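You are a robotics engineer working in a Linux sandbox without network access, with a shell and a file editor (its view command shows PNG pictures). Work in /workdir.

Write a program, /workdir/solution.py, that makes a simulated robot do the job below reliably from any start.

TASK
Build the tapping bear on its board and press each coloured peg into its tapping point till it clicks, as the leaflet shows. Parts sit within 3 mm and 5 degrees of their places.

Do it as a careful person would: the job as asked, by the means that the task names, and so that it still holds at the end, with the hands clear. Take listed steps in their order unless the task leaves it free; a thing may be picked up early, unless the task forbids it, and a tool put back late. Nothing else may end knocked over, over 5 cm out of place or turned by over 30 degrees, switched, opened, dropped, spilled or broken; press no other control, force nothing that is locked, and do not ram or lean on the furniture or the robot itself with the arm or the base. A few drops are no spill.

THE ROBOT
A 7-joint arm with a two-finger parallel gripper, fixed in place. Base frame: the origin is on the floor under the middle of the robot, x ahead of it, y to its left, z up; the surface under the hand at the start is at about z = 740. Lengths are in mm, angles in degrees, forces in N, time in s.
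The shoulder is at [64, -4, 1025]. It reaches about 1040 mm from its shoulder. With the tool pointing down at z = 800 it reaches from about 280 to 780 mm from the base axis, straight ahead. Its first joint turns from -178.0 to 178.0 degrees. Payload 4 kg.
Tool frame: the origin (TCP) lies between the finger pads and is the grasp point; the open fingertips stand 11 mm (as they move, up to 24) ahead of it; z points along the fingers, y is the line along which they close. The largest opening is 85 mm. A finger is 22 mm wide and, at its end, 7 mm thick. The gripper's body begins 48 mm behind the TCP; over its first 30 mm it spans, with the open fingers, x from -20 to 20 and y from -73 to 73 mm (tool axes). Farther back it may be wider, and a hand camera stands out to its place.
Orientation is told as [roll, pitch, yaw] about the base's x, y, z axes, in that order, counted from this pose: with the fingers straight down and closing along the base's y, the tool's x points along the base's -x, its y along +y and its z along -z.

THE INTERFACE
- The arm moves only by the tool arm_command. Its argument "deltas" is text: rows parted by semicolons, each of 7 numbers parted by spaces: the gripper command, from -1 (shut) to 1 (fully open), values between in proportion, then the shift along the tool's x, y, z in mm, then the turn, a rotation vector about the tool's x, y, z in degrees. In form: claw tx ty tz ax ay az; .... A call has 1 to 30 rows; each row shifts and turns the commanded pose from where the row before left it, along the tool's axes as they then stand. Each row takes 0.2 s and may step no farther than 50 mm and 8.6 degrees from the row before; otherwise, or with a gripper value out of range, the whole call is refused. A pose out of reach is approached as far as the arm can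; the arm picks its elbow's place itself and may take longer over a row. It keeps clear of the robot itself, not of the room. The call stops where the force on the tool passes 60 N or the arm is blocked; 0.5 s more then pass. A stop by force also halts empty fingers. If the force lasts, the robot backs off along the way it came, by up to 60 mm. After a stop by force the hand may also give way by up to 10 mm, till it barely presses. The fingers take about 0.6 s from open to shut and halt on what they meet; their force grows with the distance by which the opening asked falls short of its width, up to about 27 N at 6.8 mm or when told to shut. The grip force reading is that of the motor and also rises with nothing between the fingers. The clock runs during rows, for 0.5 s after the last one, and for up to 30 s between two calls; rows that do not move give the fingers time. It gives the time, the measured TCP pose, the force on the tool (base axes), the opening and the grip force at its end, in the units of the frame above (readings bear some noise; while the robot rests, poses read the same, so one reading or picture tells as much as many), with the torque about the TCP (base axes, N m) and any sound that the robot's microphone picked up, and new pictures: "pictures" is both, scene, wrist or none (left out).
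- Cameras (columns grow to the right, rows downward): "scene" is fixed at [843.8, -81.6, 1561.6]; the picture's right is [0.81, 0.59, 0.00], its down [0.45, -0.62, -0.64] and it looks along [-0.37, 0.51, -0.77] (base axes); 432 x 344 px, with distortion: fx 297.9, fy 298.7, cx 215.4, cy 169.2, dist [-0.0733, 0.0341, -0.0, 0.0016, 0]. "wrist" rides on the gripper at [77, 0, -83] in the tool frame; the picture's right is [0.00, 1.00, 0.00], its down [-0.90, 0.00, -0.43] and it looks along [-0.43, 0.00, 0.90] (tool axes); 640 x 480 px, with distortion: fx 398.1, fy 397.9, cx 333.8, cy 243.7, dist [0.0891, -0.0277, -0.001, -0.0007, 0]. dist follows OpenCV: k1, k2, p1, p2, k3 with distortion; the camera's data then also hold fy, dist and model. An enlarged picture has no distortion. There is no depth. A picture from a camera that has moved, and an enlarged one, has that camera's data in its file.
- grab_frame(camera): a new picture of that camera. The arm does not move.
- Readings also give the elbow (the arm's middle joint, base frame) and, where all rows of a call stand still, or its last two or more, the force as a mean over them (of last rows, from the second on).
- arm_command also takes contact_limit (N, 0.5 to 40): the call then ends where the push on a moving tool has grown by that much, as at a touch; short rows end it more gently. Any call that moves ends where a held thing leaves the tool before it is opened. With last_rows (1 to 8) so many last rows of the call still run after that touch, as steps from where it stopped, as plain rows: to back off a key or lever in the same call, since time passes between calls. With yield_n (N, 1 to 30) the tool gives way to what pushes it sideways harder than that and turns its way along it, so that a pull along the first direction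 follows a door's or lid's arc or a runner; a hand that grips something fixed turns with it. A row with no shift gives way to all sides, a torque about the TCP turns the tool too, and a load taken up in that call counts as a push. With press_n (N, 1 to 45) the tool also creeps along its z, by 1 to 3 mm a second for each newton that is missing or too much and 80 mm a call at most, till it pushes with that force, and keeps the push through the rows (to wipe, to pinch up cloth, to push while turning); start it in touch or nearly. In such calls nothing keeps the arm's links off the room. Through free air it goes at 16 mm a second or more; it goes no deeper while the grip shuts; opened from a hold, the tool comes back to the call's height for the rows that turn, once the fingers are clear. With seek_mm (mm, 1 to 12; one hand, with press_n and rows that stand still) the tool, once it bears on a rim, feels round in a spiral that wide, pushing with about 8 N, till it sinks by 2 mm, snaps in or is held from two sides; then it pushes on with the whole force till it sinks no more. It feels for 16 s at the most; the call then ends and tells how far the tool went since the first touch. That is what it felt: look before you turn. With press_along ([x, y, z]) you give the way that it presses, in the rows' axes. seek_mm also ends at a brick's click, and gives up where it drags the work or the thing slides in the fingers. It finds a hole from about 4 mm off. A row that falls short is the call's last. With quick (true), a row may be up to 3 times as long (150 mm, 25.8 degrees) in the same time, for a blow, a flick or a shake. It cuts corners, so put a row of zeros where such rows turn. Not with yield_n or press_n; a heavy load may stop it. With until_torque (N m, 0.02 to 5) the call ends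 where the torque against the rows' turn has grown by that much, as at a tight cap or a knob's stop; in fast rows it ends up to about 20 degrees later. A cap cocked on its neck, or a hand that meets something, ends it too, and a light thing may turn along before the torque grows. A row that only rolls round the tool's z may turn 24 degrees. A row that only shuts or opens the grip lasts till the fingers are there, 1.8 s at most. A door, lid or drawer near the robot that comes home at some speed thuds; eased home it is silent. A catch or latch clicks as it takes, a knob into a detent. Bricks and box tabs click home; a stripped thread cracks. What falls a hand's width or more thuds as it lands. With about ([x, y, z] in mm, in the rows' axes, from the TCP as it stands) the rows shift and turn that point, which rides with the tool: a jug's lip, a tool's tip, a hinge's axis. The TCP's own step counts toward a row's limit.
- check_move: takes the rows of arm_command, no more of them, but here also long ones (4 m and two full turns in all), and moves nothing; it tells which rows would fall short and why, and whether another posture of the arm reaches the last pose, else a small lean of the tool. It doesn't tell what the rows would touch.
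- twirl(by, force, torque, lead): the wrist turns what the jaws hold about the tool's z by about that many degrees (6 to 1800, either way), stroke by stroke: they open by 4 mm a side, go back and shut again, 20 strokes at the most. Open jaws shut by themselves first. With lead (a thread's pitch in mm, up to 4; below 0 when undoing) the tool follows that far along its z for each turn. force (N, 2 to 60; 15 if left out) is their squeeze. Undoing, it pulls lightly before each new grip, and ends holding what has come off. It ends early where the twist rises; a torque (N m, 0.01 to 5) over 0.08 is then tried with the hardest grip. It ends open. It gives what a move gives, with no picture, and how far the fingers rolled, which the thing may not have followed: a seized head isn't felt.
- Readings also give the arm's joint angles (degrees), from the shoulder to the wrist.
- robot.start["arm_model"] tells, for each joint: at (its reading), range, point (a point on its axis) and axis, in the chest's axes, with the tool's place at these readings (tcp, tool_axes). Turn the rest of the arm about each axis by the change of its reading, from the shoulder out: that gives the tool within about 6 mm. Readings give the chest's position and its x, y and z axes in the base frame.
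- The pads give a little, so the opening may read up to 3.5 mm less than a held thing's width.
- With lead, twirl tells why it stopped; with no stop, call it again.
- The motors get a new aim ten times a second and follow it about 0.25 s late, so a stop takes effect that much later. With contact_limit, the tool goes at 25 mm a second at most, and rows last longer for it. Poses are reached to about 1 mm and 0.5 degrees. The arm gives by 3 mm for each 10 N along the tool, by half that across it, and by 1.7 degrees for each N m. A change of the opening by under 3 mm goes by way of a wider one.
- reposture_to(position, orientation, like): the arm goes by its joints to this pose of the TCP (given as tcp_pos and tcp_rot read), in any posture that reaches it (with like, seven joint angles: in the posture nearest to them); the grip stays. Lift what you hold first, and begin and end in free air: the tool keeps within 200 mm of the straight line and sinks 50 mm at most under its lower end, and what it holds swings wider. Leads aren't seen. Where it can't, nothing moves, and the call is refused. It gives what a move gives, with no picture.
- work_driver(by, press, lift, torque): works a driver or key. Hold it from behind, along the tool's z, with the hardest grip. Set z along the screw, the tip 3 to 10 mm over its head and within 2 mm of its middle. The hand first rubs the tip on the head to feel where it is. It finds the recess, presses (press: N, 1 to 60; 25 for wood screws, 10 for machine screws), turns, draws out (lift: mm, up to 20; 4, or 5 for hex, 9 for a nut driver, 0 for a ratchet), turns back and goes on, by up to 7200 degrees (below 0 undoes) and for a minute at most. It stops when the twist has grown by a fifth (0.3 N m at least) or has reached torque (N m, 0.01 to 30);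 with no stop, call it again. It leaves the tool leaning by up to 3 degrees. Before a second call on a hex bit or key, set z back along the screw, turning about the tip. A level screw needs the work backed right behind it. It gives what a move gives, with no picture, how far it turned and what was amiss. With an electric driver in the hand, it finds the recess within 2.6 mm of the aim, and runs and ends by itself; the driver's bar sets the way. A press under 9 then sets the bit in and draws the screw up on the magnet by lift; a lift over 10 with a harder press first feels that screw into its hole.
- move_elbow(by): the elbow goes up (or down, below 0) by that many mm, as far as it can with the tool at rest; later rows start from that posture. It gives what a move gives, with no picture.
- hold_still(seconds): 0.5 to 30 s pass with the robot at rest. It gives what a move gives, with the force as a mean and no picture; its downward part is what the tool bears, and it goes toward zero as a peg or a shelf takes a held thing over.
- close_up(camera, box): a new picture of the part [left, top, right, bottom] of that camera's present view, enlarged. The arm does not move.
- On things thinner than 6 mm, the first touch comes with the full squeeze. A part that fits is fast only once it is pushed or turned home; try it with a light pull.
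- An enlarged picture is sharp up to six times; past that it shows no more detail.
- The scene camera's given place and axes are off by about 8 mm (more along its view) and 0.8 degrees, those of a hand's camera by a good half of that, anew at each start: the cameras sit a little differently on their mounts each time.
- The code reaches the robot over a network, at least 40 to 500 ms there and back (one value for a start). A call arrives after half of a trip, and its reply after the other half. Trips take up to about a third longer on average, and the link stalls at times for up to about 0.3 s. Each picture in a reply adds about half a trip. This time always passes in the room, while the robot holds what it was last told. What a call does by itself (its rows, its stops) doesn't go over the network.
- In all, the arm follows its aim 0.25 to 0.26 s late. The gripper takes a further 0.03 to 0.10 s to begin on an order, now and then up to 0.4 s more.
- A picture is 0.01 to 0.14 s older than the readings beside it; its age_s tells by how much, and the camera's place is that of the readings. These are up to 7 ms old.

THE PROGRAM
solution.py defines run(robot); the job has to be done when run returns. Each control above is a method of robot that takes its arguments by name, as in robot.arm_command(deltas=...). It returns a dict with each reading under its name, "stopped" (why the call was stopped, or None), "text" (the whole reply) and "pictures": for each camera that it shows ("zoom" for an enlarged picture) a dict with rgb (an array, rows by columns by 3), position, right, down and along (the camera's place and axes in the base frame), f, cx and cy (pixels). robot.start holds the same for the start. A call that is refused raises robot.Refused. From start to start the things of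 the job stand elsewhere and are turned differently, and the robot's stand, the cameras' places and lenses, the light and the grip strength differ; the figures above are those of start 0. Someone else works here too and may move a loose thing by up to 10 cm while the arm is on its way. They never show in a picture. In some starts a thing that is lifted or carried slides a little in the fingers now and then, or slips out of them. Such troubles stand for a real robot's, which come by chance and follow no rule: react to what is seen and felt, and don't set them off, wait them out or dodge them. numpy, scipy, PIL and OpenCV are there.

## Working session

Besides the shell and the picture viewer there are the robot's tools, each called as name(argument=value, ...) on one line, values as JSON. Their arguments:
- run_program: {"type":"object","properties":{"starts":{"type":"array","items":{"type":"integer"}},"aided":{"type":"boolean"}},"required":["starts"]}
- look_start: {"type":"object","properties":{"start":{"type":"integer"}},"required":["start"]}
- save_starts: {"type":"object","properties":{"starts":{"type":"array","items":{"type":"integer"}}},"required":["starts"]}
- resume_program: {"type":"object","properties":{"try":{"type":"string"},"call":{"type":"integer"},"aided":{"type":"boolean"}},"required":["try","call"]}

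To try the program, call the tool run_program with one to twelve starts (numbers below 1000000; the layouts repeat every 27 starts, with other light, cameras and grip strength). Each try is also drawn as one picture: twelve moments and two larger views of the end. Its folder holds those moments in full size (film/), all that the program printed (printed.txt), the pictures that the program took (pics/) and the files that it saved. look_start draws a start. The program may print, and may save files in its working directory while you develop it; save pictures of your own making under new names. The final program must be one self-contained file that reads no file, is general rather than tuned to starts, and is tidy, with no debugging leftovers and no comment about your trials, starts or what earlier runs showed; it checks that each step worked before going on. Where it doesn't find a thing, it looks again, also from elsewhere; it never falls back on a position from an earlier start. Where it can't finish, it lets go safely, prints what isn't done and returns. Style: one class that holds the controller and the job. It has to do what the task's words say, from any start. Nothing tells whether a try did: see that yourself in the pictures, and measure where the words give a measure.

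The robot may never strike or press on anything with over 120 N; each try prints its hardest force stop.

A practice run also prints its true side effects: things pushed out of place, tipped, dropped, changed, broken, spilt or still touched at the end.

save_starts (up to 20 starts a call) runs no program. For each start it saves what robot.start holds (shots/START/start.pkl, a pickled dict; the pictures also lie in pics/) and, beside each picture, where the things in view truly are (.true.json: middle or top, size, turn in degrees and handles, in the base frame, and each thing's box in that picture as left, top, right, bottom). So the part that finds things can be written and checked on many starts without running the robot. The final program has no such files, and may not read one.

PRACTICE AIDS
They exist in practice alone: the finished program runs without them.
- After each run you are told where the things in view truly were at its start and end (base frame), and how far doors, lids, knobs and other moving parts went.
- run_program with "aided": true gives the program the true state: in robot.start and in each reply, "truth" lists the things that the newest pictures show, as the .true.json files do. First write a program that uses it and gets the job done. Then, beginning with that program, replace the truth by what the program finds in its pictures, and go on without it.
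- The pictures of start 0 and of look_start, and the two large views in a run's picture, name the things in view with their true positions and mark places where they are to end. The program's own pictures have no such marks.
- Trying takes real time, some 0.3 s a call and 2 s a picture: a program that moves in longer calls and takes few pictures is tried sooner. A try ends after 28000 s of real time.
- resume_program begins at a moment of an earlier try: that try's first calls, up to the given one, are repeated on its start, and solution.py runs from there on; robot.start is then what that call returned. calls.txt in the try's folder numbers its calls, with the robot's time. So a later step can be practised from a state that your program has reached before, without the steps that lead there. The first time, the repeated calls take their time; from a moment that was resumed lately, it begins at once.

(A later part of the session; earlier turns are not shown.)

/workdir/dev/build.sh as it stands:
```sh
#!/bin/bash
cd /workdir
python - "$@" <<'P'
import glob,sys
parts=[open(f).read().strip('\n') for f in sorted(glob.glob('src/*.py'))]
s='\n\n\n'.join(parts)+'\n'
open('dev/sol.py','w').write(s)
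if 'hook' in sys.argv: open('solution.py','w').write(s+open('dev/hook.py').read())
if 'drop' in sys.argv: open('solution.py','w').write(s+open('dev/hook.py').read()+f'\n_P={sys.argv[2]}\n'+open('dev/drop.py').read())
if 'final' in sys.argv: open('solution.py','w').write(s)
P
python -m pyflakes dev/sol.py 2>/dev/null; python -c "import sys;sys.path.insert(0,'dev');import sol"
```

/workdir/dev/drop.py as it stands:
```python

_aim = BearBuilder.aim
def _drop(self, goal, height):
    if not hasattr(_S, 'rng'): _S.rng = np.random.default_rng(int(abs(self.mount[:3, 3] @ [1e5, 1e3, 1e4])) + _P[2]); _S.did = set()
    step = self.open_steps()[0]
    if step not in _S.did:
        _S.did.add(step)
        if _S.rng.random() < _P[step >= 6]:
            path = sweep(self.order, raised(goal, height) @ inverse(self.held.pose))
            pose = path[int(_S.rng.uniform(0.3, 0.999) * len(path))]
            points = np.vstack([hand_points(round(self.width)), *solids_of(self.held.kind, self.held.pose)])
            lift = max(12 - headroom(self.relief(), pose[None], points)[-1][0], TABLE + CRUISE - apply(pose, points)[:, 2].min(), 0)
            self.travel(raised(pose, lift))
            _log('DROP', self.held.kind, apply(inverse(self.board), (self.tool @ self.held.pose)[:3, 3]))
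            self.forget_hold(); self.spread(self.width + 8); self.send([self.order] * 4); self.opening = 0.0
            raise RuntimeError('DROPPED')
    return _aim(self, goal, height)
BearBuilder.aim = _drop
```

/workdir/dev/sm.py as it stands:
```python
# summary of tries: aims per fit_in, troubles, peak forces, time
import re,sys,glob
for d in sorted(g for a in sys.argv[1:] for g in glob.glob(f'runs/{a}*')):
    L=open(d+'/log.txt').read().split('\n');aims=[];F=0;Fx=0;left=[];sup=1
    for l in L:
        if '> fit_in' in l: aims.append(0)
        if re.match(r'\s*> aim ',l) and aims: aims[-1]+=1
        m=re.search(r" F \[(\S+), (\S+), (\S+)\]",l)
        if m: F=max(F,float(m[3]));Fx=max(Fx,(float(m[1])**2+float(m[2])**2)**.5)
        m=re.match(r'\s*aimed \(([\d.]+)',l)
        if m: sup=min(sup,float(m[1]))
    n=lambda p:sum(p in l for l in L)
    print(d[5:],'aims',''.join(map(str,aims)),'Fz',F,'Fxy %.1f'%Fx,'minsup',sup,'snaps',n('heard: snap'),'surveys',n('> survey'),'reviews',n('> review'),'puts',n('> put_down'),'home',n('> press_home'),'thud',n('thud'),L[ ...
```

```bash
cd /workdir; cat src/d_vision.py
```

```text
# ---------------------------------------------------------------------------------------------
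# Seeing: things are found in a plan view and then fitted, edge by edge, in the picture itself.
# ---------------------------------------------------------------------------------------------

FLAT = np.array([30.0, 30.0, 0.0, 0.0, 0.0, 30.0])
ANYHOW = np.array([30.0, 30.0, 15.0, 10.0, 10.0, 30.0])
WORK_AREA = oblong(540, 320) + [60, 70]


def told_pose(picture):
    axes = Rotation.from_matrix(np.c_[picture['right'], picture['down'], picture['along']])
    return frame(*picture['position'], *axes.as_euler('ZYX', degrees=True))


def view_of(picture, carrier, mount, gains):
    rgb = (picture['rgb'] * gains).astype(np.float32)
    blank = np.zeros(rgb.shape[:2], np.uint8)
    return SimpleNamespace(carrier=carrier, pose=carrier @ mount, rgb=rgb, tones=tone(rgb),
                           focal=np.array([picture['f'], picture.get('fy', picture['f'])]),
                           centre=np.array([picture['cx'], picture['cy']]),
                           dist=np.array(picture.get('dist', np.zeros(5)), float),
                           free=blank + 1, wood=blank.copy(), rings=blank.copy(), distances=None)


def project(view, points):
    x, y, z = np.moveaxis(apply(inverse(view.pose), points), -1, 0)
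    x, y = x / np.maximum(z, 1.0), y / np.maximum(z, 1.0)
    k1, k2, p1, p2 = view.dist[:4]
    r2 = np.minimum(x * x + y * y, 1.6)
    swell = 1 + k1 * r2 + k2 * r2 * r2
    return np.stack([x * swell + 2 * p1 * x * y + p2 * (r2 + 2 * x * x),
                     y * swell + 2 * p2 * x * y + p1 * (r2 + 2 * y * y)], -1) * view.focal + view.centre


def ground(view, pixels, height):
    """Where the rays of these pixels meet a level plane."""
    rays = cv2.undistortPoints(((np.reshape(pixels, (-1, 1, 2)) - view.centre) / view.focal), np.eye(3), view.dist)
    rays = np.c_[rays[:, 0], np.ones(len(rays))] @ view.pose[:3, :3].T
    return view.pose[:3, 3] + rays * ((height - view.pose[2, 3]) / np.minimum(rays[:, 2:], -0.05))


def sample(image, pixels, method=cv2.INTER_LINEAR):
    return cv2.remap(image, pixels.astype(np.float32), None, method)


def shown(view, pixels):
    return sample(view.free, pixels.reshape(len(pixels), -1, 2), cv2.INTER_NEAREST).reshape(pixels.shape[:-1]) > 0


def zoom(view, point):
    """Pixels per mm at this point."""
    return view.focal[0] / max(apply(inverse(view.pose), point)[2], 20.0)


def cover(view, canvas, clouds, value, margin=0):
    """Paints what these clouds of points hide in the view."""
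    for cloud in clouds:
        if apply(inverse(view.pose), cloud)[:, 2].max() > 20:
            outline = hull(np.clip(project(view, cloud), -5e3, 5e3))
            paint(canvas, outline, value)
            if margin:
                cv2.polylines(canvas, [np.round(outline).astype(np.int32)], True, value, 2 * int(margin) + 1)
    return canvas


def edges_of(view, kind, pose):
    """The edges that the thing turns to the camera: points and tangents in its frame, and colour steps."""
    eye = apply(inverse(pose), view.pose[:3, 3])
    if kind not in POINTS:
        model = model_of(kind)
        near = ((eye - model.tops[:, :3]) * model.normals).sum(1, keepdims=True) > 0
        edges = np.where(near, model.feet, model.tops)
        return edges[:, :3], np.cross([0, 0, 1], model.normals), edges[:, 3:]
    front, back = ((STEM, CAP) if eye[2] < -CAP_HALF else (CAP, STEM))
    edges, screen = [], None
    for mesh in (front, back):
        pixels = project(view, apply(pose, mesh))
        order = cv2.convexHull(pixels.astype(np.float32), clockwise=True, returnPoints=False)[:, 0]
        rim, across = walk(np.c_[pixels[order], mesh[order]], 1.2 * zoom(view, pose[:3, 3]))
        tangents = np.c_[-across[:, 1], across[:, 0], np.zeros(len(rim))] @ (inverse(pose) @ view.pose)[:3, :3].T
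        steps = np.zeros((len(rim), 3))
        keep = np.ones(len(rim), bool) if screen is None else ~inside(screen, rim[:, :2], 1.5)
        edges.append(np.c_[rim[:, 2:], tangents, steps][keep])
        screen = hull(pixels)
    edges = np.vstack(edges)
    return edges[:, :3], edges[:, 3:6], edges[:, 6:]


def match(view, kind, pose, reach):
    """Looks across each visible edge, up to `reach` mm to either side, for where it really lies."""
    points, tangents, steps = edges_of(view, kind, pose)
    pixels = project(view, apply(pose, points))
    along = unit(project(view, apply(pose, points + 0.2 * tangents)) - pixels)
    across = np.c_[-along[:, 1], along[:, 0]]
    keep = shown(view, pixels + 3 * across) & shown(view, pixels - 3 * across)
    if keep.sum() < 8:
        return None
    points, steps, pixels, across = points[keep], steps[keep], pixels[keep], across[keep]
    span = int(np.clip(reach * zoom(view, pose[:3, 3]), 2, 40))
    offsets = np.arange(-span - 3, span + 4)
    probes = pixels[:, None] + offsets[:, None] * across[:, None]
    if kind in POINTS:
        rgb = sample(view.rgb, probes) / 100
        tones = rgb - rgb.mean(2, keepdims=True) * (0.4 if kind == 'white' else 0.85)
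        steps = tones[:, :3].mean(1) - tones[:, -3:].mean(1)
    else:
        tones = sample(view.tones, probes)
    profile = (tones * (steps / np.maximum((steps ** 2).sum(1), 0.006)[:, None])[:, None]).sum(2)
    fall = (profile[:, :-4] + profile[:, 1:-3] - profile[:, 3:-1] - profile[:, 4:]) / 2
    fall *= shown(view, probes[:, :-4]) & shown(view, probes[:, 4:])
    merit = np.minimum(fall, 0.8 + 0.1 * fall) * (1 - 0.4 * (offsets[2:-2] / (span + 1)) ** 2)
    merit[:, 1:-1] *= (fall[:, 1:-1] >= fall[:, :-2]) & (fall[:, 1:-1] >= fall[:, 2:])
    best = merit[:, 1:-1].argmax(1) + 1
    before, peak, after = (fall[np.arange(len(best)), best + k] for k in (-1, 0, 1))
    offset = offsets[best + 2] + np.clip((before - after) / (2 * (before - 2 * peak + after) - 1e-6), -0.5, 0.5)
    weights = np.clip((merit[np.arange(len(best)), best] - 0.12) / 0.25, 0, 1)
    return SimpleNamespace(points=points, pixels=pixels + offset[:, None] * across, across=across,
                           weights=weights, share=keep.mean())


def misses(view, found, pose):
    return ((project(view, apply(pose, found.points)) - found.pixels) * found.across).sum(1)


def solve(errors, weights, guess, freedom, tolerance):
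    """Robust least squares; `freedom` is the spread of each unknown about zero (0 holds it fixed)."""
    guess, free = guess.copy(), np.flatnonzero(freedom)
    for _ in range(3):
        error = errors(guess)
        slopes = np.stack([(errors(guess + 0.02 * axis) - error) / 0.02 for axis in np.eye(len(guess))[free]])
        weighted = slopes * weights / (1 + (error / tolerance) ** 2) ** 2
        guess[free] -= np.linalg.solve(weighted @ slopes.T + np.diag(freedom[free] ** -2.0),
                                       weighted @ error + guess[free] / freedom[free] ** 2)
    return guess


def fit(views, kind, pose, freedom=FLAT, axes=np.eye(3), reaches=(6, 4, 2, 1.2)):
    """The pose that fits the pictures best, the share of its visible edges that agree, and the share in view."""
    def errors(step):
        return np.concatenate([misses(view, found, nudged(pose, step, axes)) for view, found in matches])

    step, scale = np.zeros(6), max(zoom(view, pose[:3, 3]) for view in views)
    for reach in reaches:
        matches = [(view, match(view, kind, nudged(pose, step, axes), reach)) for view in views]
        matches = [(view, found) for view, found in matches if found]
        if not matches:
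            return SimpleNamespace(kind=kind, pose=pose, support=0.0, share=0.0)
        weights = np.concatenate([found.weights for _, found in matches])
        step = solve(errors, weights, step, freedom, max(0.7 * reach * scale, 1.2))
    return SimpleNamespace(kind=kind, pose=nudged(pose, step, axes), share=max(found.share for _, found in matches),
                           support=(weights * (np.abs(errors(step)) < max(0.9 * scale, 1.1))).mean())


def plan_view(view, height, cell, radius, unseen):
    """The picture laid on a level plane, and the place of its first cell."""
    rows, columns = view.free.shape
    spots = ground(view, corners(((0, columns), (0, rows))), height)[:, :2]
    low = np.maximum(spots.min(0), view.pose[:2, 3] - radius) - 40
    high = np.minimum(spots.max(0), view.pose[:2, 3] + radius) + 40
    x, y = np.meshgrid(np.arange(low[0], high[0], cell), np.arange(low[1], high[1], cell))
    pixels = project(view, np.dstack([x, y, 0 * x + height]))
    blur = max(0.4 * cell * view.focal[0] / (view.pose[2, 3] - height), 0.5)
    plan = sample(cv2.GaussianBlur(view.tones, (0, 0), blur), pixels)
    plan[~shown(view, pixels)] = unseen
    return plan, low


def spot_parts(view, kind, floor=TABLE, radius=420, count=4):
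    """Poses at which a flat part may lie, the likeliest first."""
    model = model_of(kind)
    plan, low = plan_view(view, floor + model.top, model.cell, radius,
                          [*TONES['grey'][:2], np.median(view.tones[::8, ::8, 2])])
    half = int(model.radius / model.cell) + 3
    window = (2 * half + 1,) * 2
    spread = cv2.blur((plan ** 2).sum(2), window) - (cv2.blur(plan, window) ** 2).sum(2)
    size = [fft.next_fast_len(side + 2 * half, True) for side in spread.shape]
    spectrum = fft.rfft2(cv2.copyMakeBorder(plan, *[half] * 4, cv2.BORDER_REPLICATE), size, (0, 1))
    middle = (np.array(model.plan.shape[1::-1]) - 1) / 2
    yaws, scores, poses = np.arange(0, 360, 7.5), [], []
    for yaw in yaws:
        turn = cv2.getRotationMatrix2D(tuple(middle), -yaw, 1.0)
        turn[:, 2] += half - middle
        pattern = cv2.warpAffine(model.plan, turn, window, borderMode=cv2.BORDER_REPLICATE)
        mask = cv2.dilate((np.abs(pattern - TONES['grey']).sum(2) > 0.05).astype(np.uint8), disc(2))
        pattern = (pattern - pattern[mask > 0].mean(0)) * mask[..., None]
        score = fft.irfft2((spectrum * fft.rfft2(pattern / np.linalg.norm(pattern), size, (0, 1)).conj()).sum(2), size)
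        scores.append(score[:len(plan), :plan.shape[1]])
    scores = np.array(scores) / np.sqrt(spread + 0.03)
    for _ in range(count):
        index, row, column = np.unravel_index(scores.argmax(), scores.shape)
        poses.append(frame(*(low + np.array([column, row]) * model.cell), floor, yaws[index]))
        alike = np.abs(wrap(yaws - yaws[index])) < 40
        scores[alike, max(row - 7, 0):row + 8, max(column - 7, 0):column + 8] = -np.inf
    return poses


def likeness(view, name):
    """How surely each pixel's hue is that of this peg (or of wood) and of nothing else in the kit."""
    if view.distances is None:
        groups = {peg: (peg,) for peg in POINTS}
        groups.update(white=('grey',), yellow=('yellow', 'straw'), teal=('teal',), wood=('cream', 'brown'))
        view.distances = {group: np.min([cv2.magnitude(*cv2.split(view.tones[..., :2] - TONES[colour][:2]))
                                         for colour in colours], 0) for group, colours in groups.items()}
    rest = np.min([distance for other, distance in view.distances.items() if other != name], 0)
    return np.clip(3 * rest / (rest + view.distances[name] + 1e-6) - 1, 0, 1)


def peg_looks(view, colour):
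    """How much each pixel looks like this peg's cap, and how much like its stem."""
    scale = min(view.focal[0] / (view.pose[2, 3] - TABLE - 20), 3.0)
    cap = likeness(view, colour)
    if colour == 'white':
        light = cv2.GaussianBlur(view.tones[..., 2], (0, 0), 0.8)
        around = cv2.morphologyEx(light, cv2.MORPH_OPEN, np.ones((2 * int(13 * scale) + 1,) * 2, np.uint8))
        plain = np.median(light[cap > 0.8][::7]) if cap.mean() > 0.1 else 0.0
        cap = cap * np.clip((light - np.maximum(around, plain - 0.1) - 0.04) / 0.2, 0, 1)
    if colour == 'pink':
        cap = cap * (1 - cv2.dilate(cv2.blur(likeness(view, 'red'), (3, 3)), disc(3 * scale)))
    cap = cv2.morphologyEx(cap * (view.free > 0) * (view.rings == 0), cv2.MORPH_CLOSE, disc(5 * scale))
    if colour in ('red', 'orange', 'yellow'):
        cap = cv2.dilate(cap, disc(1))
    stem = np.where(view.wood > 0, 0.3, likeness(view, 'wood')) * (1 - cv2.dilate(cap, disc(1)))
    if colour != 'white':
        # Gloss washes the colour out of a flat end, so whatever is not bare table beside the colour counts by half.
        washed = (1 - likeness(view, 'white') - likeness(view, 'teal')) * (view.wood == 0) * (view.free > 0)
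        cap = np.maximum(cap, 0.5 * washed * cv2.dilate(cv2.blur(cap, (3, 3)), disc(10 * scale)))
    return np.dstack([cap, stem * (view.free > 0)]).astype(np.float32)


def spot_pegs(view, looks, count=4):
    """Places at which the view shows a blob of a cap's colour and size."""
    plan, low = plan_view(altered(view, tones=looks), TABLE + 15, 2.0, 420, 0.0)
    plan = cv2.morphologyEx(plan[..., 0], cv2.MORPH_TOPHAT, disc(7))
    blobs = cv2.GaussianBlur(plan, (0, 0), 2.2) - cv2.GaussianBlur(plan, (0, 0), 7.0)
    rows, columns = np.nonzero((blobs > 0.22) & (blobs == cv2.dilate(blobs, disc(7))))
    return [low + 2.0 * np.array([columns[i], rows[i]]) for i in np.argsort(-blobs[rows, columns])[:count]]


def peg_overlap(view, looks, colour, pose, shifts):
    """For each shift of the peg: the area that it shares with its looks, and the mean of the two areas."""
    scale = zoom(view, pose[:3, 3])
    shrink = min(1.0, 1.5 / scale)
    middle = project(view, pose[:3, 3])
    places = (project(view, pose[:3, 3] + shifts) - middle) * shrink
    half, slack = int(30 * scale * shrink), int(min(np.abs(places).max() + 2, 120))
    cap, stem, lit = np.zeros((3, 2 * half + 1, 2 * half + 1), np.float32)
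    skin = apply(pose, CAP)
    for canvas, cloud in ((cap, skin), (stem, apply(pose, STEM)), (lit, skin[skin[:, 2] > skin[:, 2].max() - 8])):
        paint(canvas, hull((project(view, cloud) - middle) * shrink + half), 1.0)
    stem *= 1 - cap
    around = cv2.dilate(cap + stem, disc(5 * scale * shrink))
    if colour == 'white':
        around, cap = around - 0.7 * (cap - lit), lit + 0.3 * (cap - lit)
    span = np.arange(-half - slack, half + slack + 1) / shrink
    patch = sample(looks, np.dstack(np.meshgrid(span, span)) + middle)
    on_cap, on_stem, near = (sample(cv2.matchTemplate(patch[..., channel], pattern, cv2.TM_CCORR), places + slack)
                             for channel, pattern in ((0, cap), (1, stem), (0, around)))
    return on_cap + on_stem, (cap.sum() + near + 0.6 * stem.sum() + 1.4 * on_stem) / 2 - 0.15 * on_stem


def place_peg(views, looks, colour, spot, floor, reach):
    """The peg's resting pose near a spot: on its stem, on its head or on its side, as the views show it."""
    span = np.linspace(-reach, reach, 41)
    shifts = np.dstack([*np.meshgrid(span, span), np.zeros((41, 41))])
    sightings = []
    for rests in ([frame(z=PEG_FOOT)], [frame(z=CAP_HALF, roll=180)],
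                  [frame(z=PEG_RADIUS, yaw=yaw, pitch=90) for yaw in range(0, 360, 15)]):
        poses = frame(*spot[:2], floor) @ np.array(rests)
        areas = np.array([np.sum([peg_overlap(*pair, colour, pose, shifts) for pair in zip(views, looks)], 0)
                          for pose in poses])
        scores = areas[:, 0] / areas[:, 1] - 0.05 * (lean(poses[0]) > 45)
        index, row, column = np.unravel_index(scores.argmax(), scores.shape)
        found = fit(views, colour, frame(*shifts[row, column]) @ poses[index],
                    np.array([1.5, 1.5, 0, 0, 0, 8.0 * (len(rests) > 1)]), reaches=(2, 1.5))
        sightings.append(altered(found, merit=scores.max() * (0.6 + 0.4 * found.support)))
    return max(sightings, key=lambda found: found.merit)


def in_sight(view, point, radius):
    """Whether the view shows the whole of a level square round the point."""
    return shown(view, project(view, point + corners(((-radius, 0, radius), (-radius, 0, radius), (0,))))).all()


def loose_thing(kind, pose):
    """A thing that is only believed to be at this pose."""
    return SimpleNamespace(kind=kind, pose=pose, merit=0.0)


def on_ray(view, point, height):
    """The point at that height which the view shows in the same spot as this one."""
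    eye = view.pose[:3, 3]
    return eye + (point - eye) * (height - eye[2]) / (point[2] - eye[2])


def find_parts(views, kind, perched):
    """Sightings of a flat part on the table and, if it may be perched, also askew on top of other things."""
    sightings = []
    for view in views:
        for pose in spot_parts(view, kind, count=6 if kind in ('arm', 'leg') else 3):
            if any(gap(pose, found.pose) < 10 and found.merit > 0.85 for found in sightings):
                continue
            top = pose[:3, 3] + [0, 0, PART_TOP]
            showing = [other for other in views if other is view or in_sight(other, top, 25)]
            for lift in (0, 7, 18, 30) if perched else (0,):
                start = frame(*(on_ray(view, top, top[2] + lift) - top)) @ pose
                freedom = ANYHOW if lift else FLAT
                found = fit([view], kind, start, freedom)
                if found.support > 0.4 and found.share > 0.6:
                    found = fit(showing, kind, found.pose, freedom, reaches=(5, 3, 1.5, 1.2))
                    if found.support > 0.55 and TABLE - 2 < found.pose[2, 3] < TABLE + 50:
                        sightings.append(altered(found, merit=found.support - 0.08 * bool(lift)))
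                    if found.support > 0.88:
                        break
    return sightings


def find_pegs(views, colour, floors, board):
    """Sightings of a peg on the table or on whatever the relief of floors holds."""
    looks = [peg_looks(view, colour) for view in views]
    tried, sightings = [], []
    for index, view in enumerate(views):
        for spot, lift in product(spot_pegs(view, looks[index]), (0, BOARD_TOP, BOARD_TOP + PART_TOP, 42)):
            spot = on_ray(view, np.r_[spot, TABLE + 15], TABLE + lift + (10 if lift else 15))
            floor = height_at(floors, spot)
            if (abs(floor - TABLE - lift) > 3 or not inside(WORK_AREA, apply(inverse(board), spot)[:2])
                    or any(np.linalg.norm(spot - other) < 12 for other in tried)):
                continue
            tried.append(spot)
            showing = [k for k, other in enumerate(views) if k == index or in_sight(other, spot, 14)]
            showing = sorted(showing, key=lambda k: np.linalg.norm(views[k].pose[:3, 3] - spot))[:3]
            found = place_peg([views[k] for k in showing], [looks[k] for k in showing], colour, spot, floor, 12)
            sightings.append(altered(found, merit=found.merit - 0.1 * (len(showing) < 2)))
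    return [found for found in sightings if found.merit > 0.4]


def refind(view, thing):
    """A known thing's pose, touched up in one close view; the support is low if the thing has gone."""
    if thing.kind not in POINTS:
        return fit([view], thing.kind, thing.pose, np.array([2, 2, 0, 0, 0, 2.0]), reaches=(3, 1.5, 1.2))
    found = fit([view], thing.kind, thing.pose, np.array([1.0, 1.0, 0, 0, 0, 0]), reaches=(2, 1.5, 1.2))
    pose = found.pose if found.support > 0.7 and gap(found.pose, thing.pose) < 3 else thing.pose
    shared, whole = peg_overlap(view, peg_looks(view, thing.kind), thing.kind, pose, np.zeros((1, 1, 3)))
    return altered(found, pose=pose, support=max((shared / whole).item(), found.support - 0.2))


def fit_held(view, kind, pose):
    """The held thing's pose in the tool frame: near the one given, unless the view clearly shows that it has slid."""
    def attempt(start, freedom, reaches):
        found = fit([view], kind, view.carrier @ start, np.array(freedom), view.carrier[:3, :3], reaches)
        merit = found.support * min(found.share / 0.2, 1)
        if kind in POINTS:
            cap = cover(view, np.zeros_like(view.free), [apply(found.pose, CAP)], 1) * view.free > 0
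            merit *= cap.any() and likeness(view, kind)[cap].mean() > 0.3
        return merit, inverse(view.carrier) @ found.pose

    merit, found = attempt(pose, [0.3, 0.2, 0.3, 0.3, 0.5, 0.3], (1.2, 1.2))
    if kind in POINTS:
        best = merit + 0.2, pose
        freedom, reaches, shifts = [0.5, 0.3, 0.5, 0, 2.0, 0], (3, 2, 1.2), product((0, 4, -4), (0, 4, -4))
    else:
        best = (merit + 0.05, found) if merit > 0.4 else (0.45, pose)
        freedom, reaches, shifts = [2, 1, 2, 2, 4, 3.0], (6, 4, 2, 1.2), product((0, 8, -8), (0, 6))
    for (x, z), pitch in product(shifts, (0, 10, -10, 20, -20, 35, -35)):
        if best[0] > 0.8:
            break
        merit, found = attempt(frame(x, 0, z, pitch=pitch) @ pose, freedom, reaches)
        best = max(best, (merit - 0.1 * bool(x or z or pitch), found), key=lambda option: option[0])
    return best[1]


def stands_at(views, colour, pose):
    """Whether every view that shows the spot has the peg's colour where its cap would hide the part behind it."""
    shares = []
    for view in views:
        cap = cover(view, np.zeros_like(view.free), [apply(pose, CAP)], 1)
        cap = cover(view, cap, [moved(pose, oval(0, 0, 10.5), -CAP_HALF)], 0) * view.free > 0
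        if cap.sum() > 25:
            shares.append(likeness(view, colour)[cap].mean())
    return bool(shares) and min(shares) > 0.4


def clutter(views, poses, points, gone):
    """For each pose, the share of its points at which no view shows bare table or solids that have since gone."""
    spots = poses[:, None, :3, 3] + points @ poses[:, :3, :3].transpose(0, 2, 1)
    bare = np.zeros(spots.shape[:2], bool)
    for view in views if len(poses) else []:
        tones = cv2.blur(view.tones, (3, 3)) - [*TONES['grey'][:2], np.median(view.tones[::8, ::8, 2])]
        table = cover(view, (np.abs(tones) < [0.15, 0.15, 0.4]).all(-1).astype(np.uint8), gone, 1, 8)
        bare |= sample(table * view.free, project(view, spots), cv2.INTER_NEAREST) > 0
    return 1 - bare.mean(1)


def find_leaflet(views, board):
    """The standing leaflet as a stair of slabs, from the bright line of its lower edge behind the board."""
    x, y = np.meshgrid(np.arange(-450, 451, 3.0), np.arange(150, 340, 3.0))
    options = []
    for yaw in range(-30, 31, 2):
        axes = board @ frame(yaw=yaw)
        rises, counts = 0.0, 0.0
        for view in views:
            pixels = project(view, apply(axes, np.dstack([x, y, 0 * x])))
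            light, seen = sample(view.tones, pixels)[..., 2], shown(view, pixels)
            seen = seen[4:] & seen[:-4]
            rises, counts = rises + np.clip(light[4:] - light[:-4], -0.1, 0.25) * seen, counts + seen
        scores = cv2.blur((rises - 0.08 * counts) / np.maximum(counts, 1), (140, 2), borderType=cv2.BORDER_CONSTANT)
        row, column = np.unravel_index(scores.argmax(), scores.shape)
        options.append((scores.max(), axes @ frame(x[0, column], y[row + 1, 0])))
    score, edge = max(options, key=lambda option: option[0])
    if score < 0.05:
        return []
    return [apply(edge, corners(((-225, 225), (0.42 * (height - 15) - 8, 205), (height,))))
            for height in range(15, 271, 15)]


def find_boxes(views):
    """The large blue things beside the work, as solids."""
    boxes = []
    for view in views:
        plan, low = plan_view(altered(view, tones=likeness(view, 'blue')), TABLE + 50, 3.0, 250, 0.0)
        blue = cv2.morphologyEx((plan > 0.5).astype(np.uint8), cv2.MORPH_OPEN, disc(1))
        for outline in cv2.findContours(blue, cv2.RETR_EXTERNAL, cv2.CHAIN_APPROX_SIMPLE)[0]:
            if cv2.contourArea(outline) > 200:
                boxes.append(moved(np.eye(4), low + 3.0 * outline[:, 0], TABLE + 65))
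    return boxes


def calibrate(views, board, mount):
    """The hand camera's true place on its mount, and the board's pose, from several views of the board."""
    freedom = np.array([5, 5, 6, 0.6, 0.6, 0.6, 50, 50, 0, 0, 0, 20.0])

    def guess(step):
        return mount @ nudged(np.eye(4), step[:6]), nudged(board, step[6:])

    def errors(step):
        camera, pose = guess(step)
        return np.concatenate([misses(altered(view, pose=view.carrier @ camera), found, pose)
                               for view, found in zip(views, matches)])

    for view in views:
        view.board = fit([view], (), board, ANYHOW, reaches=(14, 10, 6, 3, 2))
    views = [view for view in views if view.board.support > 0.5]
    if len(views) < 4:
        raise RuntimeError('too few views show the board')
    matches = [match(view, (), view.board.pose, 1.2) for view in views]
    step = np.zeros(12)
    for tolerance in (50, 10, 3, 1):
        step = solve(errors, np.concatenate([found.weights for found in matches]), step, freedom, tolerance)
    if np.median(np.abs(errors(step))) > 0.8:
        raise RuntimeError('the views of the board do not agree')
    return guess(step)


def white_balance(view, board):
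    """The gains that give the board its known colour."""
    spots = [(x, y) for x in np.arange(-125, 126, 10) for y in np.arange(-145, 146, 10)]
    pixels = project(view, moved(board, np.array(spots, float), BOARD_TOP))
    colours = sample(view.rgb, pixels[None])[0][shown(view, pixels)]
    gains = np.median(np.array(PAINT['teal']) / np.maximum(colours, 1), axis=0)
    return gains / gains[1]
```

run_program(starts=[121,123,124,125], aided=true)

```text
start 121: the program ran to its end; ended at 735 s after 317 calls; force stops 0; side effects: none; picture: runs/018_start121/film.png
truly, at the start (base frame, mm): bear board middle [447.0, 384.0, 754.0], turned -43.0 degrees; bear body middle [737.0, 268.0, 754.0], turned 6.0 degrees; bear head middle [312.0, 603.0, 754.0], turned -52.0 degrees; bear arm middle [631.0, 197.0, 748.0], turned -29.0 degrees; bear arm middle [200.0, 529.0, 748.0], turned 108.0 degrees; bear leg middle [151.0, 385.0, 748.0], turned 148.0 degrees; bear leg middle [105.0, 485.0, 748.0], turned -146.0 degrees; red peg middle [630.0, -40.0, 755.0], turned -11.0 degrees; orange peg middle [716.0, 119.0, 755.0], turned 58.0 degrees; yellow peg middle [340.0, 188.0, 755.0], turned -39.0 degrees; green peg middle [610.0, 126.0, 755.0], turned -135.0 degrees; blue peg middle [450.0, 82.0, 755.0], turned -126.0 degrees; purple peg middle [657.0, 111.0, 755.0], turned -170.0 degrees; pink peg middle [657.0, 5.0, 755.0], turned -170.0 degrees; white peg middle [593.0, 0.0, 755.0], turned 118.0 degrees; peg block middle [534.0, 103.0, 748.0], turned -45.0 degrees
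truly, at the end (base frame, mm): bear board middle [447.0, 384.0, 754.0], turned -43.0 degrees; bear body middle [409.0, 342.0, 768.0], turned -43.0 degrees; bear head middle [498.0, 438.0, 768.0], turned -43.0 degrees; bear arm middle [494.0, 299.0, 762.0], turned -68.0 degrees; bear arm middle [359.0, 425.0, 762.0], turned 162.0 degrees; bear leg middle [427.0, 245.0, 762.0], turned -77.0 degrees; bear leg middle [311.0, 354.0, 762.0], turned 172.0 degrees; red peg middle [527.0, 469.0, 775.0], turned 36.0 degrees; orange peg middle [520.0, 437.0, 775.0], turned 75.0 degrees; yellow peg middle [536.0, 400.0, 775.0], turned -6.0 degrees; green peg middle [453.0, 452.0, 775.0], turned -13.0 degrees; blue peg middle [479.0, 418.0, 787.0], turned -109.0 degrees; purple peg middle [459.0, 396.0, 775.0], turned -139.0 degrees; pink peg middle [424.0, 388.0, 775.0], turned -123.0 degrees; white peg middle [443.0, 317.0, 775.0], turned 104.0 degrees; leaflet middle [733.0, 569.0, 873.0], turned -44.0 degrees
arm: DROPPED
arm: DROPPED
arm: the arm is no longer where it was
leg: DROPPED
The bear is built and all its pegs are home.

start 123: the program ran to its end; ended at 812 s after 356 calls; force stops 0; side effects: none; picture: runs/018_start123/film.png
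truly, at the start (base frame, mm): bear board middle [670.0, 240.0, 754.0], turned -90.0 degrees; bear body middle [714.0, 11.0, 754.0], turned 20.0 degrees; bear head middle [755.0, 497.0, 754.0], turned -104.0 degrees; bear arm middle [582.0, -150.0, 748.0], turned -6.0 degrees; bear arm middle [631.0, 570.0, 748.0], turned 84.0 degrees; bear leg middle [564.0, 475.0, 748.0], turned -164.0 degrees; bear leg middle [532.0, 563.0, 748.0], turned -174.0 degrees; red peg middle [786.0, -116.0, 755.0], turned -130.0 degrees; orange peg middle [482.0, 138.0, 755.0], turned 5.0 degrees; yellow peg middle [610.0, 50.0, 755.0], turned -156.0 degrees; green peg middle [477.0, -2.0, 755.0], turned 150.0 degrees; blue peg middle [523.0, -102.0, 755.0], turned -153.0 degrees; purple peg middle [702.0, -133.0, 755.0], turned 93.0 degrees; pink peg middle [516.0, 77.0, 755.0], turned -27.0 degrees; white peg middle [482.0, 75.0, 755.0], turned -101.0 degrees; peg block middle [550.0, -5.0, 748.0], turned -90.0 degrees
truly, at the end (base frame, mm): bear board middle [670.0, 240.0, 754.0], turned -90.0 degrees; bear body middle [613.0, 240.0, 768.0], turned -90.0 degrees; bear head middle [744.0, 240.0, 768.0], turned -90.0 degrees; bear arm middle [640.0, 148.0, 762.0], turned -115.0 degrees; bear arm middle [640.0, 332.0, 762.0], turned 115.0 degrees; bear leg middle [555.0, 160.0, 762.0], turned -125.0 degrees; bear leg middle [555.0, 320.0, 762.0], turned 124.0 degrees; red peg middle [787.0, 240.0, 775.0], turned -55.0 degrees; orange peg middle [759.0, 223.0, 776.0], turned 66.0 degrees; yellow peg middle [742.0, 186.0, 775.0], turned -156.0 degrees; green peg middle [723.0, 282.0, 775.0], turned 152.0 degrees; blue peg middle [717.0, 240.0, 787.0], turned -79.0 degrees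; purple peg middle [687.0, 239.0, 776.0], turned 109.0 degrees; pink peg middle [657.0, 260.0, 775.0], turned -27.0 degrees; white peg middle [618.0, 198.0, 775.0], turned -11.0 degrees; leaflet middle [971.0, 270.0, 873.0], turned -93.0 degrees
body: DROPPED
head: DROPPED
arm: DROPPED
leg: DROPPED
The bear is built and all its pegs are home.

start 124: the program ran to its end; ended at 814 s after 311 calls; force stops 0; side effects: none; picture: runs/018_start124/film.png
truly, at the start (base frame, mm): bear board middle [410.0, 396.0, 754.0], turned -45.0 degrees; bear body middle [687.0, 258.0, 754.0], turned 158.0 degrees; bear head middle [367.0, 727.0, 754.0], turned -134.0 degrees; bear arm middle [547.0, 203.0, 748.0], turned -44.0 degrees; bear arm middle [263.0, 545.0, 748.0], turned 135.0 degrees; bear leg middle [166.0, 450.0, 748.0], turned -117.0 degrees; bear leg middle [76.0, 511.0, 748.0], turned 28.0 degrees; red peg middle [589.0, 140.0, 755.0], turned -119.0 degrees; orange peg middle [313.0, 224.0, 755.0], turned -116.0 degrees; yellow peg middle [634.0, 153.0, 755.0], turned 123.0 degrees; green peg middle [211.0, 321.0, 755.0], turned -52.0 degrees; blue peg middle [583.0, 10.0, 755.0], turned -146.0 degrees; purple peg middle [561.0, 284.0, 755.0], turned -171.0 degrees; pink peg middle [606.0, 61.0, 755.0], turned -79.0 degrees; white peg middle [508.0, 257.0, 755.0], turned -76.0 degrees; peg block middle [499.0, 138.0, 748.0], turned -45.0 degrees
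truly, at the end (base frame, mm): bear board middle [410.0, 396.0, 754.0], turned -45.0 degrees; bear body middle [370.0, 355.0, 768.0], turned -45.0 degrees; bear head middle [463.0, 448.0, 768.0], turned -45.0 degrees; bear arm middle [454.0, 310.0, 762.0], turned -71.0 degrees; bear arm middle [324.0, 439.0, 762.0], turned 160.0 degrees; bear leg middle [385.0, 258.0, 762.0], turned -80.0 degrees; bear leg middle [272.0, 371.0, 762.0], turned 169.0 degrees; red peg middle [493.0, 478.0, 775.0], turned -89.0 degrees; orange peg middle [485.0, 446.0, 775.0], turned -116.0 degrees; yellow peg middle [499.0, 408.0, 775.0], turned 168.0 degrees; green peg middle [418.0, 463.0, 775.0], turned -156.0 degrees; blue peg middle [443.0, 429.0, 787.0], turned -102.0 degrees; purple peg middle [422.0, 408.0, 775.0], turned -156.0 degrees; pink peg middle [387.0, 401.0, 776.0], turned -35.0 degrees; white peg middle [403.0, 329.0, 776.0], turned -121.0 degrees; leaflet middle [714.0, 540.0, 873.0], turned -42.0 degrees
body: DROPPED
arm: DROPPED
arm: DROPPED
leg: DROPPED
The bear is built and all its pegs are home.

start 125: the program ran to its end; ended at 813 s after 318 calls; force stops 0; side effects: none; picture: runs/018_start125/film.png
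truly, at the start (base frame, mm): bear board middle [406.0, 408.0, 754.0], turned -48.0 degrees; bear body middle [648.0, 289.0, 754.0], turned -31.0 degrees; bear head middle [281.0, 637.0, 754.0], turned -49.0 degrees; bear arm middle [572.0, 199.0, 748.0], turned -61.0 degrees; bear arm middle [198.0, 514.0, 748.0], turned 134.0 degrees; bear leg middle [141.0, 465.0, 748.0], turned -136.0 degrees; bear leg middle [108.0, 575.0, 748.0], turned 50.0 degrees; red peg middle [638.0, 152.0, 755.0], turned 87.0 degrees; orange peg middle [568.0, 17.0, 755.0], turned 89.0 degrees; yellow peg middle [341.0, 192.0, 755.0], turned 149.0 degrees; green peg middle [455.0, 110.0, 755.0], turned 136.0 degrees; blue peg middle [695.0, 162.0, 755.0], turned -107.0 degrees; purple peg middle [642.0, 50.0, 755.0], turned -143.0 degrees; pink peg middle [506.0, 259.0, 755.0], turned 5.0 degrees; white peg middle [617.0, 77.0, 755.0], turned 37.0 degrees
truly, at the end (base frame, mm): bear board middle [406.0, 408.0, 754.0], turned -48.0 degrees; bear body middle [364.0, 370.0, 768.0], turned -48.0 degrees; bear head middle [461.0, 458.0, 768.0], turned -48.0 degrees; bear arm middle [446.0, 320.0, 762.0], turned -73.0 degrees; bear arm middle [322.0, 457.0, 762.0], turned 157.0 degrees; bear leg middle [374.0, 272.0, 762.0], turned -82.0 degrees; bear leg middle [267.0, 390.0, 762.0], turned 167.0 degrees; red peg middle [493.0, 487.0, 775.0], turned 115.0 degrees; orange peg middle [483.0, 455.0, 775.0], turned 131.0 degrees; yellow peg middle [496.0, 417.0, 775.0], turned 177.0 degrees; green peg middle [418.0, 475.0, 775.0], turned 57.0 degrees; blue peg middle [441.0, 440.0, 788.0], turned -80.0 degrees; purple peg middle [419.0, 419.0, 775.0], turned -71.0 degrees; pink peg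 middle [383.0, 414.0, 776.0], turned 18.0 degrees; white peg middle [396.0, 342.0, 776.0], turned 4.0 degrees; peg block middle [499.0, 138.0, 748.0], turned -45.0 degrees
body: DROPPED
head: the fingers missed the head
head: DROPPED
The bear is built and all its pegs are home.
```

```bash
cd /workdir; grep -h "^ *DROP" runs/018*/log.txt; python dev/sm.py 018; dev/build.sh drop "(0.0,0.5,0)"
```

```text
      DROP arm [206.27 -17.46  41.45]
      DROP arm [-166.65  -43.01   42.52]
      DROP leg [-219.24 -139.61   42.77]
      DROP body [ 68.31 -24.17  42.11]
      DROP head [-35.85  76.7   42.82]
      DROP arm [206.43 -52.76  46.01]
      DROP leg [ -86.46 -109.27   40.21]
      DROP body [ 13.62 -49.78  43.64]
      DROP arm [ 91.51 -29.48  44.99]
      DROP arm [-142.24  -15.63   41.82]
      DROP leg [ -84.61 -125.15   41.8 ]
      DROP body [116.88  15.41  41.78]
      DROP head [-18.01  78.61  45.13]
018_start121 aims 11010110111111111 Fz 8.5 Fxy 4.0 minsup 0.65 snaps 8 surveys 1 reviews 1 puts 0 home 0 thud 0  156.312622695
018_start123 aims 010101101111111111 Fz 7.84 Fxy 3.8 minsup 0.67 snaps 8 surveys 1 reviews 1 puts 2 home 0 thud 0  196.415357303
018_start124 aims 01100101111111111 Fz 11.57 Fxy 3.2 minsup 0.59 snaps 8 surveys 1 reviews 1 puts 0 home 0 thud 0  157.249662961
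018_start125 aims 0101111111111111 Fz 8.21 Fxy 3.0 minsup 0.6 snaps 8 surveys 1 reviews 1 puts 0 home 0 thud 0  216.106395047
```

run_program(starts=[126,127,129,130], aided=true)

```text
start 126: the program ran to its end; ended at 671 s after 256 calls; force stops 0; side effects: none; picture: runs/019_start126/film.png
truly, at the start (base frame, mm): bear board middle [437.0, 360.0, 754.0], turned -46.0 degrees; bear body middle [682.0, 287.0, 754.0], turned -38.0 degrees; bear head middle [360.0, 654.0, 754.0], turned -42.0 degrees; bear arm middle [740.0, 142.0, 748.0], turned -135.0 degrees; bear arm middle [238.0, 567.0, 748.0], turned 108.0 degrees; bear leg middle [198.0, 427.0, 748.0], turned -151.0 degrees; bear leg middle [126.0, 500.0, 748.0], turned -74.0 degrees; red peg middle [676.0, 88.0, 755.0], turned -127.0 degrees; orange peg middle [623.0, 47.0, 755.0], turned 102.0 degrees; yellow peg middle [463.0, 153.0, 755.0], turned 47.0 degrees; green peg middle [573.0, 174.0, 755.0], turned 55.0 degrees; blue peg middle [640.0, -53.0, 755.0], turned 155.0 degrees; purple peg middle [364.0, 169.0, 755.0], turned -169.0 degrees; pink peg middle [450.0, 107.0, 755.0], turned -156.0 degrees; white peg middle [651.0, 171.0, 755.0], turned -103.0 degrees; peg block middle [534.0, 103.0, 748.0], turned -45.0 degrees
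truly, at the end (base frame, mm): bear board middle [437.0, 360.0, 754.0], turned -46.0 degrees; bear body middle [396.0, 320.0, 768.0], turned -46.0 degrees; bear head middle [490.0, 411.0, 768.0], turned -46.0 degrees; bear arm middle [479.0, 273.0, 762.0], turned -71.0 degrees; bear arm middle [351.0, 405.0, 762.0], turned 159.0 degrees; bear leg middle [409.0, 223.0, 762.0], turned -81.0 degrees; bear leg middle [298.0, 337.0, 762.0], turned 168.0 degrees; red peg middle [520.0, 441.0, 775.0], turned -97.0 degrees; orange peg middle [512.0, 409.0, 775.0], turned 146.0 degrees; yellow peg middle [494.0, 330.0, 761.0], turned 101.0 degrees; green peg middle [573.0, 174.0, 755.0], turned 55.0 degrees; blue peg middle [640.0, -53.0, 755.0], turned 155.0 degrees; purple peg middle [364.0, 169.0, 755.0], turned -169.0 degrees; pink peg middle [450.0, 107.0, 755.0], turned -156.0 degrees; white peg middle [651.0, 171.0, 755.0], turned -103.0 degrees; peg block middle [534.0, 103.0, 748.0], turned -45.0 degrees
red: DROPPED
yellow: DROPPED
yellow: there is no way to take it
yellow: there is no way to take it
yellow: there is no way to take it
yellow: there is no way to take it
yellow: there is no way to take it
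yellow: there is no way to take it
yellow: there is no way to take it
yellow: there is no way to take it
yellow: there is no way to take it
yellow: there is no way to take it
yellow: there is no way to take it
yellow: there is no way to take it
yellow: there is no way to take it
yellow: there is no way to take it
yellow: there is no way to take it
yellow: there is no way to take it
yellow: there is no way to take it
Not done: yellow peg, green peg, blue peg, purple peg, pink peg, white peg

start 127: the program ran to its end; ended at 1064 s after 415 calls; force stops 0; side effects: none; picture: runs/019_start127/film.png
truly, at the start (base frame, mm): bear board middle [496.0, 498.0, 754.0], turned -49.0 degrees; bear body middle [698.0, 370.0, 754.0], turned -32.0 degrees; bear head middle [359.0, 738.0, 754.0], turned 123.0 degrees; bear arm middle [795.0, 261.0, 748.0], turned 149.0 degrees; bear arm middle [302.0, 618.0, 748.0], turned 125.0 degrees; bear leg middle [210.0, 540.0, 748.0], turned -10.0 degrees; bear leg middle [215.0, 677.0, 748.0], turned -131.0 degrees; red peg middle [563.0, 131.0, 755.0], turned 153.0 degrees; orange peg middle [737.0, 227.0, 755.0], turned -120.0 degrees; yellow peg middle [669.0, 161.0, 755.0], turned 156.0 degrees; green peg middle [653.0, 260.0, 755.0], turned 51.0 degrees; blue peg middle [608.0, 284.0, 755.0], turned 45.0 degrees; purple peg middle [456.0, 217.0, 755.0], turned 62.0 degrees; pink peg middle [644.0, 119.0, 755.0], turned 69.0 degrees; white peg middle [516.0, 169.0, 755.0], turned -51.0 degrees; peg block middle [569.0, 209.0, 748.0], turned -45.0 degrees
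truly, at the end (base frame, mm): bear board middle [496.0, 498.0, 754.0], turned -49.0 degrees; bear body middle [453.0, 461.0, 768.0], turned -49.0 degrees; bear head middle [552.0, 547.0, 768.0], turned -49.0 degrees; bear arm middle [533.0, 409.0, 762.0], turned -74.0 degrees; bear arm middle [413.0, 549.0, 762.0], turned 156.0 degrees; bear leg middle [460.0, 363.0, 762.0], turned -84.0 degrees; bear leg middle [356.0, 484.0, 762.0], turned 165.0 degrees; red peg middle [584.0, 574.0, 775.0], turned -121.0 degrees; orange peg middle [574.0, 543.0, 775.0], turned -79.0 degrees; yellow peg middle [585.0, 504.0, 775.0], turned -164.0 degrees; green peg middle [509.0, 565.0, 775.0], turned 137.0 degrees; blue peg middle [531.0, 528.0, 787.0], turned 55.0 degrees; purple peg middle [509.0, 509.0, 775.0], turned 27.0 degrees; pink peg middle [473.0, 505.0, 775.0], turned 103.0 degrees; white peg middle [484.0, 432.0, 775.0], turned -85.0 degrees; leaflet middle [775.0, 652.0, 873.0], turned -48.0 degrees
body: it slipped out of the fingers
leg: it slipped out of the fingers
leg: it slipped out of the fingers
leg: it slipped out of the fingers
purple: DROPPED
pink: DROPPED
The bear is built and all its pegs are home.

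start 129: the program ran to its end; ended at 765 s after 254 calls; force stops 0; side effects: none; picture: runs/019_start129/film.png
truly, at the start (base frame, mm): bear board middle [481.0, 467.0, 754.0], turned -45.0 degrees; bear body middle [752.0, 376.0, 754.0], turned 121.0 degrees; bear head middle [379.0, 712.0, 754.0], turned -50.0 degrees; bear arm middle [732.0, 173.0, 748.0], turned -4.0 degrees; bear arm middle [279.0, 642.0, 748.0], turned 147.0 degrees; bear leg middle [251.0, 522.0, 748.0], turned -112.0 degrees; bear leg middle [164.0, 582.0, 748.0], turned -136.0 degrees; red peg middle [629.0, 353.0, 755.0], turned 101.0 degrees; orange peg middle [638.0, 72.0, 755.0], turned 72.0 degrees; yellow peg middle [617.0, 294.0, 755.0], turned -145.0 degrees; green peg middle [506.0, 188.0, 755.0], turned 114.0 degrees; blue peg middle [674.0, 57.0, 755.0], turned -63.0 degrees; purple peg middle [378.0, 315.0, 755.0], turned -57.0 degrees; pink peg middle [649.0, 279.0, 755.0], turned -55.0 degrees; white peg middle [704.0, 277.0, 755.0], turned 172.0 degrees; peg block middle [569.0, 209.0, 748.0], turned -45.0 degrees
truly, at the end (base frame, mm): bear board middle [481.0, 467.0, 754.0], turned -45.0 degrees; bear body middle [441.0, 426.0, 768.0], turned -45.0 degrees; bear head middle [534.0, 519.0, 768.0], turned -45.0 degrees; bear arm middle [525.0, 380.0, 762.0], turned -70.0 degrees; bear arm middle [394.0, 510.0, 762.0], turned 160.0 degrees; bear leg middle [455.0, 328.0, 762.0], turned -80.0 degrees; bear leg middle [343.0, 442.0, 762.0], turned 170.0 degrees; red peg middle [564.0, 549.0, 775.0], turned 93.0 degrees; orange peg middle [556.0, 517.0, 776.0], turned 109.0 degrees; yellow peg middle [570.0, 479.0, 775.0], turned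 -85.0 degrees; green peg middle [493.0, 379.0, 761.0], turned -121.0 degrees; blue peg middle [674.0, 57.0, 755.0], turned -63.0 degrees; purple peg middle [378.0, 315.0, 755.0], turned -57.0 degrees; pink peg middle [649.0, 279.0, 755.0], turned -55.0 degrees; white peg middle [704.0, 277.0, 755.0], turned 172.0 degrees; peg block middle [569.0, 209.0, 748.0], turned -45.0 degrees
orange: DROPPED
green: DROPPED
green: there is no way to take it
green: there is no way to take it
green: there is no way to take it
green: there is no way to take it
green: there is no way to take it
green: there is no way to take it
green: there is no way to take it
green: there is no way to take it
green: there is no way to take it
green: there is no way to take it
green: there is no way to take it
green: there is no way to take it
green: there is no way to take it
green: there is no way to take it
green: there is no way to take it
green: there is no way to take it
green: there is no way to take it
Not done: green peg, blue peg, purple peg, pink peg, white peg

start 130: the program ran to its end; ended at 1224 s after 460 calls; force stops 0; side effects: none; picture: runs/019_start130/film.png
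truly, at the start (base frame, mm): bear board middle [445.0, 361.0, 754.0], turned -45.0 degrees; bear body middle [677.0, 269.0, 754.0], turned 34.0 degrees; bear head middle [329.0, 599.0, 754.0], turned -51.0 degrees; bear arm middle [738.0, 147.0, 748.0], turned -113.0 degrees; bear arm middle [212.0, 541.0, 748.0], turned 137.0 degrees; bear leg middle [182.0, 409.0, 748.0], turned 105.0 degrees; bear leg middle [116.0, 496.0, 748.0], turned 155.0 degrees; red peg middle [330.0, 207.0, 755.0], turned 175.0 degrees; orange peg middle [502.0, 36.0, 755.0], turned 65.0 degrees; yellow peg middle [591.0, 203.0, 755.0], turned 110.0 degrees; green peg middle [424.0, 127.0, 755.0], turned -116.0 degrees; blue peg middle [637.0, 13.0, 755.0], turned -29.0 degrees; purple peg middle [672.0, 115.0, 755.0], turned -21.0 degrees; pink peg middle [469.0, 80.0, 755.0], turned -48.0 degrees; white peg middle [688.0, 38.0, 755.0], turned -11.0 degrees; peg block middle [534.0, 103.0, 748.0], turned -45.0 degrees
truly, at the end (base frame, mm): bear board middle [445.0, 361.0, 754.0], turned -45.0 degrees; bear body middle [405.0, 320.0, 768.0], turned -45.0 degrees; bear head middle [498.0, 413.0, 768.0], turned -45.0 degrees; bear arm middle [489.0, 274.0, 762.0], turned -70.0 degrees; bear arm middle [359.0, 404.0, 762.0], turned 160.0 degrees; bear leg middle [420.0, 222.0, 762.0], turned -80.0 degrees; bear leg middle [307.0, 335.0, 762.0], turned 170.0 degrees; red peg middle [528.0, 443.0, 776.0], turned -140.0 degrees; orange peg middle [520.0, 411.0, 775.0], turned 97.0 degrees; yellow peg middle [534.0, 373.0, 775.0], turned -111.0 degrees; green peg middle [453.0, 428.0, 775.0], turned 168.0 degrees; blue peg middle [478.0, 393.0, 787.0], turned 12.0 degrees; purple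 peg middle [457.0, 373.0, 775.0], turned 14.0 degrees; pink peg middle [422.0, 365.0, 775.0], turned -18.0 degrees; white peg middle [438.0, 294.0, 776.0], turned 161.0 degrees; peg block middle [534.0, 103.0, 748.0], turned -45.0 degrees
orange: DROPPED
yellow: DROPPED
blue: DROPPED
purple: DROPPED
white: DROPPED
The bear is built and all its pegs are home.
```

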